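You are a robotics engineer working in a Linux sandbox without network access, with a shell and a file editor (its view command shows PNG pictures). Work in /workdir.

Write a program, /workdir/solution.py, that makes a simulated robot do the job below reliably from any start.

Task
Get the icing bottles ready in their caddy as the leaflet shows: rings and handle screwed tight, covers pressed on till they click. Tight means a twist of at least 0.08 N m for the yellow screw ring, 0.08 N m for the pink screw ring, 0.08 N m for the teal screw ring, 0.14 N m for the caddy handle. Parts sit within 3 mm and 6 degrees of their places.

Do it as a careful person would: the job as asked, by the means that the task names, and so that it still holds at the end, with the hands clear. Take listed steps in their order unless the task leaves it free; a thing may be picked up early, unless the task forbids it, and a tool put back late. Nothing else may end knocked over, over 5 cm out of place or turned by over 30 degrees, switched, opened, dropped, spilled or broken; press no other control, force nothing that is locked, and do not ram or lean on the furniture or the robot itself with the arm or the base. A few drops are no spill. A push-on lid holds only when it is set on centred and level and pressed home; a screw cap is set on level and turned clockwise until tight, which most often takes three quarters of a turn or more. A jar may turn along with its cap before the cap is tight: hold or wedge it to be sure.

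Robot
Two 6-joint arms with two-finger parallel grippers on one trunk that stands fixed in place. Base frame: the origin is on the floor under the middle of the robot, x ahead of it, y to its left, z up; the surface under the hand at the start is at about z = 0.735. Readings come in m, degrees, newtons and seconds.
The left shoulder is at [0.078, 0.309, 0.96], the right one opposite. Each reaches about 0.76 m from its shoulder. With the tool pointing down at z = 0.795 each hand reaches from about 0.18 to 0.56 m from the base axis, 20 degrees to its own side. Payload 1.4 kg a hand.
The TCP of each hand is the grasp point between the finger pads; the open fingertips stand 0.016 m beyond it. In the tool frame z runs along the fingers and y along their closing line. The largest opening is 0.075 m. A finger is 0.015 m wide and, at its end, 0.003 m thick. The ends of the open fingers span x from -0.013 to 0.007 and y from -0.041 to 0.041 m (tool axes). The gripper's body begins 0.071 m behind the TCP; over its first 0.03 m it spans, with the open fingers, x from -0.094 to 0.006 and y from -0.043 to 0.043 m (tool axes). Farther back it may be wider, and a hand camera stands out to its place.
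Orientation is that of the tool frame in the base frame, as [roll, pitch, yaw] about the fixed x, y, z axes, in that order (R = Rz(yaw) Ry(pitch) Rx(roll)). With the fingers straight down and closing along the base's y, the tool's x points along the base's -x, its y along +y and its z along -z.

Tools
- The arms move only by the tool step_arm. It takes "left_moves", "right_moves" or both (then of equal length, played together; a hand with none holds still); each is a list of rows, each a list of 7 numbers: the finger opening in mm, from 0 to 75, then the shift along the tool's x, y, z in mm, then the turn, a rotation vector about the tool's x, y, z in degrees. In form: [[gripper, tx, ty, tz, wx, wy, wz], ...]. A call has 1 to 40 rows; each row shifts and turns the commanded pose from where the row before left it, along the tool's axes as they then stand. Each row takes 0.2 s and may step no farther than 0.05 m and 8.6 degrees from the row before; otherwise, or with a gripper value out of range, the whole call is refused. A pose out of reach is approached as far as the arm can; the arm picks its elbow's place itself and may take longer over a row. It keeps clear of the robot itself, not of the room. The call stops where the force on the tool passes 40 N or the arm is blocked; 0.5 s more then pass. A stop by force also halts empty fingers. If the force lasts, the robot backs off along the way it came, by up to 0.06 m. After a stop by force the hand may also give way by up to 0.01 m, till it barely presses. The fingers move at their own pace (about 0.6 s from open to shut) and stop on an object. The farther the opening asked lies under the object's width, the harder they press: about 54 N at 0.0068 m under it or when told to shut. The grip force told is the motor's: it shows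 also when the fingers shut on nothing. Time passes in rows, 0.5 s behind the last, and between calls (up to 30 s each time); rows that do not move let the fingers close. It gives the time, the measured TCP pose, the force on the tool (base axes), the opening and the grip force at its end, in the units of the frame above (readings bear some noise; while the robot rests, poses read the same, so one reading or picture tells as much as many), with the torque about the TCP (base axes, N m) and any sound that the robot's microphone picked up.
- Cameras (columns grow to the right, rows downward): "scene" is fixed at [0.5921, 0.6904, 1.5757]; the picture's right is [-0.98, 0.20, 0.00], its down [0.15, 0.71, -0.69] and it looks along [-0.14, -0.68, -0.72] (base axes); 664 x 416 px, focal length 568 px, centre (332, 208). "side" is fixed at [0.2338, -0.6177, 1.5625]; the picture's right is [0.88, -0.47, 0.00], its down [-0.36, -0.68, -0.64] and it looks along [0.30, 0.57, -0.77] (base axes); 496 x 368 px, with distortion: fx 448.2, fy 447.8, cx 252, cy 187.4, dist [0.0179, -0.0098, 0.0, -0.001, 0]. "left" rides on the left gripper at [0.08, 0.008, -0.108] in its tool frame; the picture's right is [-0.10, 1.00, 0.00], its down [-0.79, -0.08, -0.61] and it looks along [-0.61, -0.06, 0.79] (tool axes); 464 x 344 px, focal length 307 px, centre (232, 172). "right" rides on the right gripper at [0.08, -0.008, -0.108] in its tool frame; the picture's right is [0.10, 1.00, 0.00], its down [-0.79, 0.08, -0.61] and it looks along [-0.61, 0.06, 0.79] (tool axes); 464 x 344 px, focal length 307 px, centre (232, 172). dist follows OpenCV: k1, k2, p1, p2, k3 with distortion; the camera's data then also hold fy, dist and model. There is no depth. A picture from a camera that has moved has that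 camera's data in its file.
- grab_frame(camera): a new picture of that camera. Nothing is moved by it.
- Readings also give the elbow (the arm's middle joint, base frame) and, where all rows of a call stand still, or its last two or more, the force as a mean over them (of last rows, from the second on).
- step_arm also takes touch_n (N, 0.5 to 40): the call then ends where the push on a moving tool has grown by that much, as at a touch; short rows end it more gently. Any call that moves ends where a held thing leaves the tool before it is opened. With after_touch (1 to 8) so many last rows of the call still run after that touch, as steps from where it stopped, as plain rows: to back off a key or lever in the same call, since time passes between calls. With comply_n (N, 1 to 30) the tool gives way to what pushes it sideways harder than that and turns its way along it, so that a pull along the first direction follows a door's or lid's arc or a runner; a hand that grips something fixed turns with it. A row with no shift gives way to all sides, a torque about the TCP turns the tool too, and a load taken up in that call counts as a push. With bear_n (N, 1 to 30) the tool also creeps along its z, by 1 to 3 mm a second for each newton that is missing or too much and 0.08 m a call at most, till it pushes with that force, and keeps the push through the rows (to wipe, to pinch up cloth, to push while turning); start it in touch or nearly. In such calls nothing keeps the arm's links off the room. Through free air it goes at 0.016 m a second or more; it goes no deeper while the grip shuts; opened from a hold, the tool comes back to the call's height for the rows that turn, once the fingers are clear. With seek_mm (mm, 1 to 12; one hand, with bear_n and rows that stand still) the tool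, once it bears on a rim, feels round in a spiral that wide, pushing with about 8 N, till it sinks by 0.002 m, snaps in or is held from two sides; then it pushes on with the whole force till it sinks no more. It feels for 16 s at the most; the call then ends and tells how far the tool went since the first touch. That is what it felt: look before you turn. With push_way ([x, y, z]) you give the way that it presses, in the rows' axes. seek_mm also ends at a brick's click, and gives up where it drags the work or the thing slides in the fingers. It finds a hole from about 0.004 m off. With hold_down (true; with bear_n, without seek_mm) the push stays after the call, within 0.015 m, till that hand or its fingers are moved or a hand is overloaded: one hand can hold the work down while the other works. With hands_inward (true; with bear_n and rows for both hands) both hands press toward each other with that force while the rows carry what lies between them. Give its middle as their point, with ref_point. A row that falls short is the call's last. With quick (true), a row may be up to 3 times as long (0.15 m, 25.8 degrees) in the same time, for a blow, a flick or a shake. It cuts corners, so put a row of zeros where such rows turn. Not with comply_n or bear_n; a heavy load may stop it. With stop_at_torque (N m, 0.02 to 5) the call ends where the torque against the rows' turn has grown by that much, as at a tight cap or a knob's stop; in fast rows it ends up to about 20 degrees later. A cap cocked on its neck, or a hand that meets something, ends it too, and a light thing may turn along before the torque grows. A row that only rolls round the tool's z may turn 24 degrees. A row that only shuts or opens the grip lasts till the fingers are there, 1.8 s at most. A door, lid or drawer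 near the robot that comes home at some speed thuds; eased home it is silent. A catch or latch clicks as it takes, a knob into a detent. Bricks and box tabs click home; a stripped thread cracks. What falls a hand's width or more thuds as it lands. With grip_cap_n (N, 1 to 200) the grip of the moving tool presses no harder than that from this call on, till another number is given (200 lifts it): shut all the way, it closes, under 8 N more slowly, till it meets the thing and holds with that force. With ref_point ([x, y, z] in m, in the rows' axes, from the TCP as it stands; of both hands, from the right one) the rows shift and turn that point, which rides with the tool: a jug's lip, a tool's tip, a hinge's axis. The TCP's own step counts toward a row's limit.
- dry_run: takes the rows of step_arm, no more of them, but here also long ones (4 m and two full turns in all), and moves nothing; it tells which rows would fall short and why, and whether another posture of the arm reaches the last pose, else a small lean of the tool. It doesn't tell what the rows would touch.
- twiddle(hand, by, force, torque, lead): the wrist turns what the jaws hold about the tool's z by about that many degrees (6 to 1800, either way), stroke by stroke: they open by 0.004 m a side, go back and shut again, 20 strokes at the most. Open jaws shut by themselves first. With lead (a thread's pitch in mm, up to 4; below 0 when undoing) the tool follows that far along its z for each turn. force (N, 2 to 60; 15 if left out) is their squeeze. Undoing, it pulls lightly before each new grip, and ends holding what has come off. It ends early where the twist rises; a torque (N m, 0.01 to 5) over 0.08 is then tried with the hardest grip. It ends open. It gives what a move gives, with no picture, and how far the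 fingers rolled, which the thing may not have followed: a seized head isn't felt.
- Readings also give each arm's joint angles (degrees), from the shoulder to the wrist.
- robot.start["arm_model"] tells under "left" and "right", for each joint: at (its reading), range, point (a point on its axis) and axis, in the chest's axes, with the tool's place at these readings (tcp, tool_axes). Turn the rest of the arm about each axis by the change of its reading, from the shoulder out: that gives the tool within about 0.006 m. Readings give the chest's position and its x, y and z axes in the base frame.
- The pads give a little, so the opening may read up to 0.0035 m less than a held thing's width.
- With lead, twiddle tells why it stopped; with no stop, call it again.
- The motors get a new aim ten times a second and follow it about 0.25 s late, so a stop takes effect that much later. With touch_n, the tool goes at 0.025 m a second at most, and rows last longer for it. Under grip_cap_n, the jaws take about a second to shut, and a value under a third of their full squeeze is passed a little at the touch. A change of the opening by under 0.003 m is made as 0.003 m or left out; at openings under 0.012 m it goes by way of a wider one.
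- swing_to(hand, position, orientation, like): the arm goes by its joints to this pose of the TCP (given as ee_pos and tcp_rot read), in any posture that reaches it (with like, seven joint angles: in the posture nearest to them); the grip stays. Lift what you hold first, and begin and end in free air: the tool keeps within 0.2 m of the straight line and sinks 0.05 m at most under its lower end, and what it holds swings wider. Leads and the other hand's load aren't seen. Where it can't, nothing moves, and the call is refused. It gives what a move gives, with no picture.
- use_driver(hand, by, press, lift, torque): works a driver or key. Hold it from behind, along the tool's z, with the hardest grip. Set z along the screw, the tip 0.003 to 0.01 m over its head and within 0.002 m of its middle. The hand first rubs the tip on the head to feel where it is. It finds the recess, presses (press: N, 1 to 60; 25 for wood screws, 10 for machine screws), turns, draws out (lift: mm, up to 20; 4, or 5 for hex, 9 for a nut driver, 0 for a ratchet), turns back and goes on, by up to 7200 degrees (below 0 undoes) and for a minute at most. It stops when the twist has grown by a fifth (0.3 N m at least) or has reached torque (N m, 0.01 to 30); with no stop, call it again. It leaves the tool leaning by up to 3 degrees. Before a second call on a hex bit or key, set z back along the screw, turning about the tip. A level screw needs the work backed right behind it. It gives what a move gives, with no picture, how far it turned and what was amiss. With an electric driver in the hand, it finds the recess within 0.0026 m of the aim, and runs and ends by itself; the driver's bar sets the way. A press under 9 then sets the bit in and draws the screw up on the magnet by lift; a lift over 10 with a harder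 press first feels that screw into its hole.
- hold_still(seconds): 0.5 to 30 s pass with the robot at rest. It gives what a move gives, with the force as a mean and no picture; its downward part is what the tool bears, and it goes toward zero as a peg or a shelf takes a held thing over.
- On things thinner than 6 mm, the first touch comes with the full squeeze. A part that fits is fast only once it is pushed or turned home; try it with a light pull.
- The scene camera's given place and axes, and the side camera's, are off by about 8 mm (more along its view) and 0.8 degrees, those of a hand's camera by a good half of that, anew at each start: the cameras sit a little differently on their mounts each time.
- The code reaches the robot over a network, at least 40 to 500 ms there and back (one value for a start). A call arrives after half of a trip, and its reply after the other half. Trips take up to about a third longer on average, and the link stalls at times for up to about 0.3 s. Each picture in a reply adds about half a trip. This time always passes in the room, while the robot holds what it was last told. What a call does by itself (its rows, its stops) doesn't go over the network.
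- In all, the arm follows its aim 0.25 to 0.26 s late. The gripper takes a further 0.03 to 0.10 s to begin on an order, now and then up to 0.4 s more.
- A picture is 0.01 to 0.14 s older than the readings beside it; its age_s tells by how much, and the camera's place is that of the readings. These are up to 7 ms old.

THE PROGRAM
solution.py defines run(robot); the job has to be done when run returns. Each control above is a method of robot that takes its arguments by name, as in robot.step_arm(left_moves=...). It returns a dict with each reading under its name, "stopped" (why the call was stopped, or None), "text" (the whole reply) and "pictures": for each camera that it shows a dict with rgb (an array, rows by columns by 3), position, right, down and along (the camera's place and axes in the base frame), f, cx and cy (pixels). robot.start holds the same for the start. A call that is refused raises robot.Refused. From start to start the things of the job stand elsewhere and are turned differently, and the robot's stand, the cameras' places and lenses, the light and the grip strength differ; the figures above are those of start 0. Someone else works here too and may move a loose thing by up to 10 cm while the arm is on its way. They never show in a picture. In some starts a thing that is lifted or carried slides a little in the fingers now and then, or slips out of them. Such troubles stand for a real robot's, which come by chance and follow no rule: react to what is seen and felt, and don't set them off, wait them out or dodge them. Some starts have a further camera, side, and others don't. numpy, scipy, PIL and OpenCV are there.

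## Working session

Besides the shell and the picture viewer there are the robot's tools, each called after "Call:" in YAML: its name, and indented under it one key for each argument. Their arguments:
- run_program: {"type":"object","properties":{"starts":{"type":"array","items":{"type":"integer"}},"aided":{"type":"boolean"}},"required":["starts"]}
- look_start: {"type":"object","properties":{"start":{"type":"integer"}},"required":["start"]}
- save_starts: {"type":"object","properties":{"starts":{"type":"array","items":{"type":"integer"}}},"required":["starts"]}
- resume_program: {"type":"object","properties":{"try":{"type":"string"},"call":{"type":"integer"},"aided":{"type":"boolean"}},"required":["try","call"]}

Start 0 reads:
time_s: 0.0
left_ee_pos: [0.2808, 0.4342, 0.9992]
left_tcp_rot: [179.6, -1.2, -179.1]
left_contact_force: [0.1, 0.3, 0.5]
left_wrist_torque: [0.05, 0.02, 0.0]
left_width: 0.0751
left_grip_force: 0.1
left_joint angles: [-26.5, 6.3, 0.0, 93.7, 80.8, 90.9, -25.6]
left_elbow: [0.104, 0.322, 1.222]
right_ee_pos: [0.3013, -0.141, 1.0093]
right_tcp_rot: [178.6, 0.1, -179.3]
right_contact_force: [0.5, 0.2, 1.1]
right_wrist_torque: [0.06, 0.01, 0.02]
right_width: 0.0751
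right_grip_force: 0.1
right_joint angles: [28.6, 11.7, 0.0, 85.0, 82.6, 88.8, 27.9]
right_elbow: [0.124, -0.265, 1.219]
chest position: [-0.0001, -0.0, 0.9598]
chest axes: [[1.0, 0.0004, 0.0], [-0.0004, 1.0, 0.0], [0.0, 0.0, 1.0]]
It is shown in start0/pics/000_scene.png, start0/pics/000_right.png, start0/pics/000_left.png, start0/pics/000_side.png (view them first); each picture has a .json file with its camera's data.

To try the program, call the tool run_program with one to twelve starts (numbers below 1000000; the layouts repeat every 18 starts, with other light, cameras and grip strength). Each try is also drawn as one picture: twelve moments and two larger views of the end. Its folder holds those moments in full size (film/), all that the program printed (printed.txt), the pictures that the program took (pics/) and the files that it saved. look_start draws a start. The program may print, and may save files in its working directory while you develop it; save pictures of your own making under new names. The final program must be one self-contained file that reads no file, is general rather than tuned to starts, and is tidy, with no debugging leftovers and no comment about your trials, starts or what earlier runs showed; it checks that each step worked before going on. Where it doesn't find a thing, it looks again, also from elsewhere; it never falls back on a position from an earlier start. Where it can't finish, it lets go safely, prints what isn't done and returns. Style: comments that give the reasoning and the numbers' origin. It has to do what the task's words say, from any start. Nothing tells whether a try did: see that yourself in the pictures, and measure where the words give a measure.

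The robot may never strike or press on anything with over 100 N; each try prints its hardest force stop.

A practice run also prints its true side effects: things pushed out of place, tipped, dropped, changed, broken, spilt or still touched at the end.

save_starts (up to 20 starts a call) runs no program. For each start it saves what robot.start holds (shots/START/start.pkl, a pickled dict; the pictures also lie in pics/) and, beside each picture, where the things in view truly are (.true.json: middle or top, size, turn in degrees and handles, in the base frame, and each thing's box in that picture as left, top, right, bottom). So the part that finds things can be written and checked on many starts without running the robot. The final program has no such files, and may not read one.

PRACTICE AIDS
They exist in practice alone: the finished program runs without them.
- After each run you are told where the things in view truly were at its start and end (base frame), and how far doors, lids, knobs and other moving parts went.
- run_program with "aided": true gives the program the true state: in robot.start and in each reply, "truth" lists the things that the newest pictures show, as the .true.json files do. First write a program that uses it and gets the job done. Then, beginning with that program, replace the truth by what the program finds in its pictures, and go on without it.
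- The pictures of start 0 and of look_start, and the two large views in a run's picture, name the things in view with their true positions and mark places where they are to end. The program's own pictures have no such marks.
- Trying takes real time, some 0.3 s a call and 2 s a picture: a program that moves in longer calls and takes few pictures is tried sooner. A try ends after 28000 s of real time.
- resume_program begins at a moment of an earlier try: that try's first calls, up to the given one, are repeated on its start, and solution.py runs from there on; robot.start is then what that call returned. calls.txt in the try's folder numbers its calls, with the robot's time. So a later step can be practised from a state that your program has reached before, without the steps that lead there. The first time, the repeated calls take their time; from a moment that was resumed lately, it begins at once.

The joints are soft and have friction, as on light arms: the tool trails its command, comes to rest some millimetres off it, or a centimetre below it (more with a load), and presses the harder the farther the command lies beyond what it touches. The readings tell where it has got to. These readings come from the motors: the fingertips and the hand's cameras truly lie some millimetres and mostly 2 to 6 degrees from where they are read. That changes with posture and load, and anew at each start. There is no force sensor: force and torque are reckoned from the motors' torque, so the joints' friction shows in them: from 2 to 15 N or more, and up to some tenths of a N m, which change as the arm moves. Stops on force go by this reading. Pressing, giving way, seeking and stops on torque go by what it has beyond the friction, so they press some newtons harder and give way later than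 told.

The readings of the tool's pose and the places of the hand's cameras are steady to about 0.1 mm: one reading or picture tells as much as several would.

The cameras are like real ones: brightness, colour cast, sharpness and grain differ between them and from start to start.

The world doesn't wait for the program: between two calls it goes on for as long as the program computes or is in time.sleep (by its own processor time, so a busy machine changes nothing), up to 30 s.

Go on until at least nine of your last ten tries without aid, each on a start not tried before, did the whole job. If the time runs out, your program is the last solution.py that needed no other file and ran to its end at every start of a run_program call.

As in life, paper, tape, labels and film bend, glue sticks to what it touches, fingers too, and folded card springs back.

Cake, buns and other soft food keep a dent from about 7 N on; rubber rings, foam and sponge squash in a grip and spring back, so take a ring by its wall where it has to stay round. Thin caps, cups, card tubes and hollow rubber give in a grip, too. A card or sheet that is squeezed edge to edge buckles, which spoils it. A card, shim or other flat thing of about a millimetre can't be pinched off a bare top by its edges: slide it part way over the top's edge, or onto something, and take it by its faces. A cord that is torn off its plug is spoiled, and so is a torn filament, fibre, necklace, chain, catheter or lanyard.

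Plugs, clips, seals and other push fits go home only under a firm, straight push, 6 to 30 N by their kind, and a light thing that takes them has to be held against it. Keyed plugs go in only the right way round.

```bash
cd /workdir; ls -laR . | head -50; cat start0/pics/*.json; nproc; free -g; python3 -c "import numpy, scipy, cv2, PIL; print(numpy.__version__, scipy.__version__, cv2.__version__, PIL.__version__)"
```

```text
.:
total 16
drwxr-xr-x  4 agent agent 4096 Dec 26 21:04 .
drwxr-xr-x 22 root  root  4096 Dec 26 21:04 ..
drwxr-xr-x  2 agent agent 4096 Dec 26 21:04 pics
drwxr-xr-x  3 agent agent 4096 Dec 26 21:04 start0

./pics:
total 8
drwxr-xr-x 2 agent agent 4096 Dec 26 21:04 .
drwxr-xr-x 4 agent agent 4096 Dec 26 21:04 ..

./start0:
total 12
drwxr-xr-x 3 agent agent 4096 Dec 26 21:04 .
drwxr-xr-x 4 agent agent 4096 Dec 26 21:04 ..
drwxr-xr-x 2 agent agent 4096 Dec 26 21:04 pics

./start0/pics:
total 1304
drwxr-xr-x 2 agent agent   4096 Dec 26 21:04 .
drwxr-xr-x 3 agent agent   4096 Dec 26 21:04 ..
-rw-r--r-- 1 agent agent    197 Jan  1  1970 000_left.json
-rw-r--r-- 1 agent agent 235774 Jan  1  1970 000_left.png
-rw-r--r-- 1 agent agent    199 Jan  1  1970 000_right.json
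-rw-r--r-- 1 agent agent 267935 Jan  1  1970 000_right.png
-rw-r--r-- 1 agent agent    197 Jan  1  1970 000_scene.json
-rw-r--r-- 1 agent agent 473390 Jan  1  1970 000_scene.png
-rw-r--r-- 1 agent agent    273 Jan  1  1970 000_side.json
-rw-r--r-- 1 agent agent 324572 Jan  1  1970 000_side.png
{"position": [0.203, 0.4391, 1.1096], "right": [0.0814, 0.9966, 0.006], "down": [0.8004, -0.0689, 0.5954], "along": [0.5939, -0.0437, -0.8034], "f": 306.9, "cx": 232.0, "cy": 172.0, "age_s": 0.048}{"position": [0.2216, -0.1538, 1.1171], "right": [-0.1099, 0.9936, 0.0244], "down": [0.7852, 0.0718, 0.6151], "along": [0.6094, 0.0867, -0.7881], "f": 306.9, "cx": 232.0, "cy": 172.0, "age_s": 0.046}{"position": [0.5921, 0.6904, 1.5757], "right": [-0.9795, 0.2013, 0.0], "down": [0.1456, 0.7083, -0.6907], "along": [-0.139, -0.6766, -0.7231], "f": 567.6, "cx": 332.0, "cy": 208.0, "age_s": 0.028}{"position": [0.2338, -0.6177, 1.5625], "right": [0.8808, -0.4735, 0.0], "down": [-0.363, -0.6752, -0.6421], "along": [0.3041, 0.5655, -0.7666], "f": 448.2, "cx": 252.0, "cy": 187.4, "fy": 447.8, "dist": [0.0179, -0.0098, 0.0, -0.001, 0], "model": "radial", "age_s": 0.044}2
               total        used        free      shared  buff/cache   available
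Mem:               3           0           3           0           0           3
Swap:              0           0           0
2.3.5 1.16.1 4.12.0 12.3.0
```

View /workdir/start0/pics/000_scene.png

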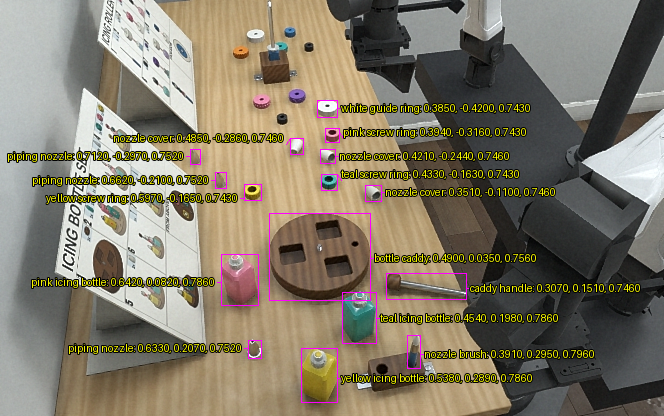

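View /workdir/start0/pics/000_right.png

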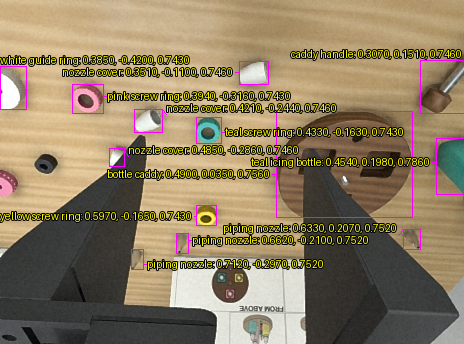

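View /workdir/start0/pics/000_left.png

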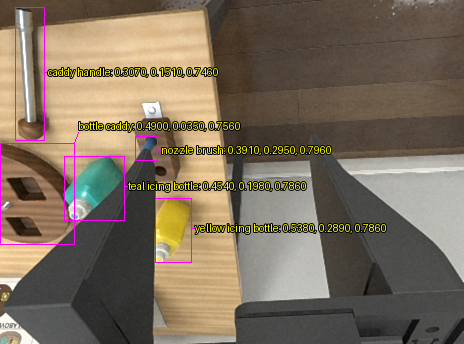

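View /workdir/start0/pics/000_side.png

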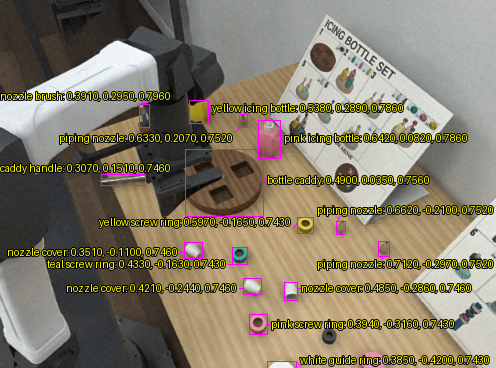

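Call:
save_starts:
  starts: [0,1,2,3,4,5,6,7,8,9,10,11,12,13,14,15,16,17]

```text
shots/0: start.pkl, pics/000_scene.true.json, pics/000_right.true.json, pics/000_left.true.json, pics/000_side.true.json
shots/1: start.pkl, pics/000_scene.true.json, pics/000_right.true.json, pics/000_left.true.json, pics/000_side.true.json
shots/2: start.pkl, pics/000_scene.true.json, pics/000_right.true.json, pics/000_left.true.json, pics/000_side.true.json
shots/3: start.pkl, pics/000_scene.true.json, pics/000_right.true.json, pics/000_left.true.json, pics/000_side.true.json
shots/4: start.pkl, pics/000_scene.true.json, pics/000_right.true.json, pics/000_left.true.json, pics/000_side.true.json
shots/5: start.pkl, pics/000_scene.true.json, pics/000_right.true.json, pics/000_left.true.json, pics/000_side.true.json
shots/6: start.pkl, pics/000_scene.true.json, pics/000_right.true.json, pics/000_left.true.json, pics/000_side.true.json
shots/7: start.pkl, pics/000_scene.true.json, pics/000_right.true.json, pics/000_left.true.json, pics/000_side.true.json
shots/8: start.pkl, pics/000_scene.true.json, pics/000_right.true.json, pics/000_left.true.json, pics/000_side.true.json
shots/9: start.pkl, pics/000_scene.true.json, pics/000_right.true.json, pics/000_left.true.json, pics/000_side.true.json
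shots/10: start.pkl, pics/000_scene.true.json, pics/000_right.true.json, pics/000_left.true.json, pics/000_side.true.json
shots/11: start.pkl, pics/000_scene.true.json, pics/000_right.true.json, pics/000_left.true.json, pics/000_side.true.json
shots/12: start.pkl, pics/000_scene.true.json, pics/000_right.true.json, pics/000_left.true.json, pics/000_side.true.json
shots/13: start.pkl, pics/000_scene.true.json, pics/000_right.true.json, pics/000_left.true.json, pics/000_side.true.json
shots/14: start.pkl, pics/000_scene.true.json, pics/000_right.true.json, pics/000_left.true.json, pics/000_side.true.json
shots/15: start.pkl, pics/000_scene.true.json, pics/000_right.true.json, pics/000_left.true.json, pics/000_side.true.json
shots/16: start.pkl, pics/000_scene.true.json, pics/000_right.true.json, pics/000_left.true.json, pics/000_side.true.json
shots/17: start.pkl, pics/000_scene.true.json, pics/000_right.true.json, pics/000_left.true.json, pics/000_side.true.json
```

```bash
cd /workdir; ls -R shots/0 shots/1; cat shots/0/pics/000_scene.true.json; python3 -c "
import pickle
d=pickle.load(open('shots/0/start.pkl','rb'))
for k,v in d.items():
    if k=='pictures':
        for c,p in v.items(): print(c,{a:(b if a!='rgb' else b.shape) for a,b in p.items()})
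    else: print(k,':',v)
"
```

```text
shots/0:
pics
start.pkl

shots/0/pics:
000_left.json
000_left.png
000_left.true.json
000_right.json
000_right.png
000_right.true.json
000_scene.json
000_scene.png
000_scene.true.json
000_side.json
000_side.png
000_side.true.json

shots/1:
pics
start.pkl

shots/1/pics:
000_left.json
000_left.png
000_left.true.json
000_right.json
000_right.png
000_right.true.json
000_scene.json
000_scene.png
000_scene.true.json
000_side.json
000_side.png
000_side.true.json
{"time_s": 0.0, "things": [{"name": "bottle caddy", "centre": [0.49, 0.035, 0.756], "size": [0.188, 0.191, 0.042], "yaw": -90.0, "tilt": 0, "foot_top_z": [0.735, 0.777], "box": [269, 213, 370, 300]}, {"name": "yellow icing bottle", "centre": [0.538, 0.289, 0.786], "size": [0.044, 0.044, 0.102], "yaw": -37.0, "tilt": 0, "foot_top_z": [0.735, 0.837], "box": [301, 348, 337, 402]}, {"name": "piping nozzle", "centre": [0.662, -0.21, 0.752], "size": [0.022, 0.021, 0.034], "yaw": 56.0, "tilt": 0, "foot_top_z": [0.735, 0.769], "box": [215, 172, 226, 188]}, {"name": "pink icing bottle", "centre": [0.642, 0.082, 0.786], "size": [0.044, 0.044, 0.102], "yaw": 37.0, "tilt": 0, "foot_top_z": [0.735, 0.837], "box": [221, 254, 258, 305]}, {"name": "piping nozzle", "centre": [0.633, 0.207, 0.752], "size": [0.022, 0.021, 0.034], "yaw": 69.0, "tilt": 0, "foot_top_z": [0.735, 0.769], "box": [248, 340, 261, 358]}, {"name": "teal icing bottle", "centre": [0.454, 0.198, 0.786], "size": [0.044, 0.044, 0.102], "yaw": 18.0, "tilt": 0, "foot_top_z": [0.735, 0.837], "box": [342, 292, 376, 343]}, {"name": "piping nozzle", "centre": [0.712, -0.297, 0.752], "size": [0.022, 0.021, 0.034], "yaw": 48.0, "tilt": 0, "foot_top_z": [0.735, 0.769], "box": [190, 149, 200, 164]}, {"name": "nozzle brush", "centre": [0.391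, 0.295, 0.796], "size": [0.012, 0.012, 0.112], "yaw": -90.0, "tilt": 0, "foot_top_z": [0.74, 0.852], "box": [407, 335, 420, 368]}, {"name": "yellow screw ring", "centre": [0.597, -0.165, 0.743], "size": [0.033, 0.033, 0.016], "yaw": -16.0, "tilt": 0, "foot_top_z": [0.735, 0.751], "box": [244, 184, 261, 200]}, {"name": "nozzle cover", "centre": [0.351, -0.11, 0.746], "size": [0.025, 0.024, 0.031], "yaw": 19.0, "tilt": 97, "foot_top_z": [0.733, 0.76], "box": [365, 185, 381, 201]}, {"name": "pink screw ring", "centre": [0.394, -0.316, 0.743], "size": [0.033, 0.033, 0.016], "yaw": -30.0, "tilt": 0, "foot_top_z": [0.735, 0.751], "box": [325, 128, 339, 142]}, {"name": "nozzle cover", "centre": [0.421, -0.244, 0.746], "size": [0.025, 0.024, 0.031], "yaw": 32.0, "tilt": 97, "foot_top_z": [0.733, 0.76], "box": [320, 149, 335, 163]}, {"name": "teal screw ring", "centre": [0.433, -0.163, 0.743], "size": [0.033, 0.033, 0.016], "yaw": -159.0, "tilt": 0, "foot_top_z": [0.735, 0.751], "box": [321, 174, 337, 190]}, {"name": "nozzle cover", "centre": [0.485, -0.286, 0.746], "size": [0.025, 0.024, 0.031], "yaw": 154.0, "tilt": 97, "foot_top_z": [0.733, 0.76], "box": [290, 138, 303, 154]}, {"name": "caddy handle", "centre": [0.307, 0.151, 0.746], "size": [0.03, 0.03, 0.163], "yaw": -128.0, "tilt": 87, "foot_top_z": [0.724, 0.768], "box": [386, 273, 466, 299]}, {"name": "white guide ring", "centre": [0.385, -0.42, 0.743], "size": [0.05, 0.05, 0.016], "yaw": -90.0, "tilt": 0, "foot_top_z": [0.735, 0.751], "box": [317, 100, 337, 117]}]}stopped : None
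text : time_s: 0.0
left_ee_pos: [0.2808, 0.4342, 0.9992]
left_tcp_rot: [179.6, -1.2, -179.1]
left_contact_force: [0.1, 0.3, 0.5]
left_wrist_torque: [0.05, 0.02, 0.0]
left_width: 0.0751
left_grip_force: 0.1
left_joint angles: [-26.5, 6.3, 0.0, 93.7, 80.8, 90.9, -25.6]
left_elbow: [0.104, 0.322, 1.222]
right_ee_pos: [0.3013, -0.141, 1.0093]
right_tcp_rot: [178.6, 0.1, -179.3]
right_contact_force: [0.5, 0.2, 1.1]
right_wrist_torque: [0.06, 0.01, 0.02]
right_width: 0.0751
right_grip_force: 0.1
right_joint angles: [28.6, 11.7, 0.0, 85.0, 82.6, 88.8, 27.9]
right_elbow: [0.124, -0.265, 1.219]
chest position: [-0.0001, -0.0, 0.9598]
chest axes: [[1.0, 0.0004, 0.0], [-0.0004, 1.0, 0.0], [0.0, 0.0, 1.0]]
time_s : 0.0
left_ee_pos : [0.2808, 0.4342, 0.9992]
left_tcp_rot : [179.6, -1.2, -179.1]
left_contact_force : [0.1, 0.3, 0.5]
left_wrist_torque : [0.05, 0.02, 0.0]
left_width : 0.0751
left_grip_force : 0.1
left_joint angles : [-26.5, 6.3, 0.0, 93.7, 80.8, 90.9, -25.6]
left_elbow : [0.104, 0.322, 1.222]
right_ee_pos : [0.3013, -0.141, 1.0093]
right_tcp_rot : [178.6, 0.1, -179.3]
right_contact_force : [0.5, 0.2, 1.1]
right_wrist_torque : [0.06, 0.01, 0.02]
right_width : 0.0751
right_grip_force : 0.1
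right_joint angles : [28.6, 11.7, 0.0, 85.0, 82.6, 88.8, 27.9]
right_elbow : [0.124, -0.265, 1.219]
chest position : [-0.0001, -0.0, 0.9598]
chest axes : [[1.0, 0.0004, 0.0], [-0.0004, 1.0, 0.0], [0.0, 0.0, 1.0]]
scene {'position': array([0.5921, 0.6904, 1.5757]), 'right': array([-0.9795,  0.2013,  0.    ]), 'down': array([ 0.1456,  0.7083, -0.6907]), 'along': array([-0.139 , -0.6766, -0.7231]), 'f': 567.6, 'cx': 332.0, 'cy': 208.0, 'age_s': 0.028, 'rgb': (416, 664, 3)}
right {'position': array([ 0.2216, -0.1538,  1.1171]), 'right': array([-0.1099,  0.9936,  0.0244]), 'down': array([0.7852, 0.0718, 0.6151]), 'along': array([ 0.6094,  0.0867, -0.7881]), 'f': 306.9, 'cx': 232.0, 'cy': 172.0, 'age_s': 0.046, 'rgb': (344, 464, 3)}
left {'position': array([0.203 , 0.4391, 1.1096]), 'right': array([0.0814, 0.9966, 0.006 ]), 'down': array([ 0.8004, -0.0689,  0.5954]), 'along': array([ 0.5939, -0.0437, -0.8034]), 'f': 306.9, 'cx': 232.0, 'cy': 172.0, 'age_s': 0.048, 'rgb': (344, 464, 3)}
side {'position': array([ 0.2338, -0.6177,  1.5625]), 'right': array([ 0.8808, -0.4735,  0.    ]), 'down': array([-0.363 , -0.6752, -0.6421]), 'along': array([ 0.3041,  0.5655, -0.7666]), 'f': 448.2, 'cx': 252.0, 'cy': 187.4, 'fy': 447.8, 'dist': array([ 0.0179, -0.0098,  0.    , -0.001 ,  0.    ]), 'model': 'radial', 'age_s': 0.044, 'rgb': (368, 496, 3)}
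arm_model : {'left': {'at': [-26.47, 6.34, 0.0, 93.72, 80.83, 90.9, -25.58], 'range': [[-148.0, 173.0], [-88.0, 118.0], [0.0, 0.0], [2.0, 175.0], [-88.0, 88.0], [2.0, 178.0], [-118.0, 118.0]], 'point': [[0.06, 0.3, -0.0409], [0.0779, 0.3089, 0.0], [0.0779, 0.3089, 0.0], [0.104, 0.3219, 0.2624], [0.3293, 0.4341, 0.2787], [0.3636, 0.4512, 0.2041], [0.3276, 0.4339, 0.1694]], 'axis': [[0.0, 0.0, -1.0], [-0.4458, 0.8951, 0.0], [0.0, 0.0, 0.0], [-0.4458, 0.8951, 0.0], [-0.4458, 0.8951, 0.0], [0.895, 0.4457, -0.0155], [0.0209, -0.0072, 0.9998]], 'slides': [False, False, False, False, False, False, False], 'tcp': [0.2808, 0.4341, 0.0393], 'tool_axes': [[-0.9997, -0.0155, 0.0207], [-0.0154, 0.9999, 0.0075], [-0.0209, 0.0072, -0.9998]]}, 'right': {'at': [28.57, 11.65, 0.0, 85.03, 82.61, 88.81, 27.91], 'range': [[-148.0, 173.0], [-88.0, 118.0], [0.0, 0.0], [2.0, 175.0], [-88.0, 88.0], [2.0, 178.0], [-118.0, 118.0]], 'point': [[0.06, -0.3, -0.0409], [0.0776, -0.2904, 0.0], [0.0776, -0.2904, 0.0], [0.1244, -0.2649, 0.2586], [0.3442, -0.1452, 0.2897], [0.3797, -0.1259, 0.2161], [0.3451, -0.144, 0.1804]], 'axis': [[0.0, 0.0, 1.0], [-0.4782, 0.8783, 0.0], [0.0, 0.0, 0.0], [-0.4782, 0.8783, 0.0], [-0.4782, 0.8783, 0.0], [-0.8782, -0.4782, -0.0123], [0.0009, 0.0241, -0.9997]], 'slides': [False, False, False, False, False, False, False], 'tcp': [0.3012, -0.1413, 0.0494], 'tool_axes': [[-0.9999, -0.0116, -0.0012], [-0.0116, 0.9996, 0.0241], [0.0009, 0.0241, -0.9997]]}}
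```

```bash
cd /workdir; mkdir -p tmp; cat > mont.py <<'E'
import sys, numpy as np
from PIL import Image, ImageDraw
def mont(files, cols, out, scale=1, labels=None):
    ims=[Image.open(f).convert('RGB') if isinstance(f,str) else Image.fromarray(f) for f in files]
    ims=[im.resize((int(im.width*scale),int(im.height*scale)),Image.LANCZOS) for im in ims]
    w=max(i.width for i in ims); h=max(i.height for i in ims)
    rows=(len(ims)+cols-1)//cols
    M=Image.new('RGB',(w*cols,h*rows))
    for k,im in enumerate(ims):
        d=ImageDraw.Draw(im)
        lab=labels[k] if labels else (files[k][-30:] if isinstance(files[k],str) else str(k))
        d.text((3,3),lab,fill=(255,0,0))
        M.paste(im,((k%cols)*w,(k//cols)*h))
    M.save(out)
if __name__=='__main__':
    mont(sys.argv[4:],int(sys.argv[2]),sys.argv[1],float(sys.argv[3]))
E
python3 mont.py tmp/a.png 3 1 shots/{0,1,2,3,4,5,6,7,8}/pics/000_scene.png;python3 mont.py tmp/b.png 3 1 shots/{9,10,11,12,13,14,15,16,17}/pics/000_scene.png; python3 mont.py tmp/c.png 1 3 shots/0/pics/000_scene.png; ls shots/*/pics/*side.png
```

```text
shots/0/pics/000_side.png
shots/1/pics/000_side.png
shots/10/pics/000_side.png
shots/11/pics/000_side.png
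shots/12/pics/000_side.png
shots/13/pics/000_side.png
shots/14/pics/000_side.png
shots/15/pics/000_side.png
shots/16/pics/000_side.png
shots/17/pics/000_side.png
shots/2/pics/000_side.png
shots/3/pics/000_side.png
shots/4/pics/000_side.png
shots/5/pics/000_side.png
shots/6/pics/000_side.png
shots/7/pics/000_side.png
shots/8/pics/000_side.png
shots/9/pics/000_side.png
```

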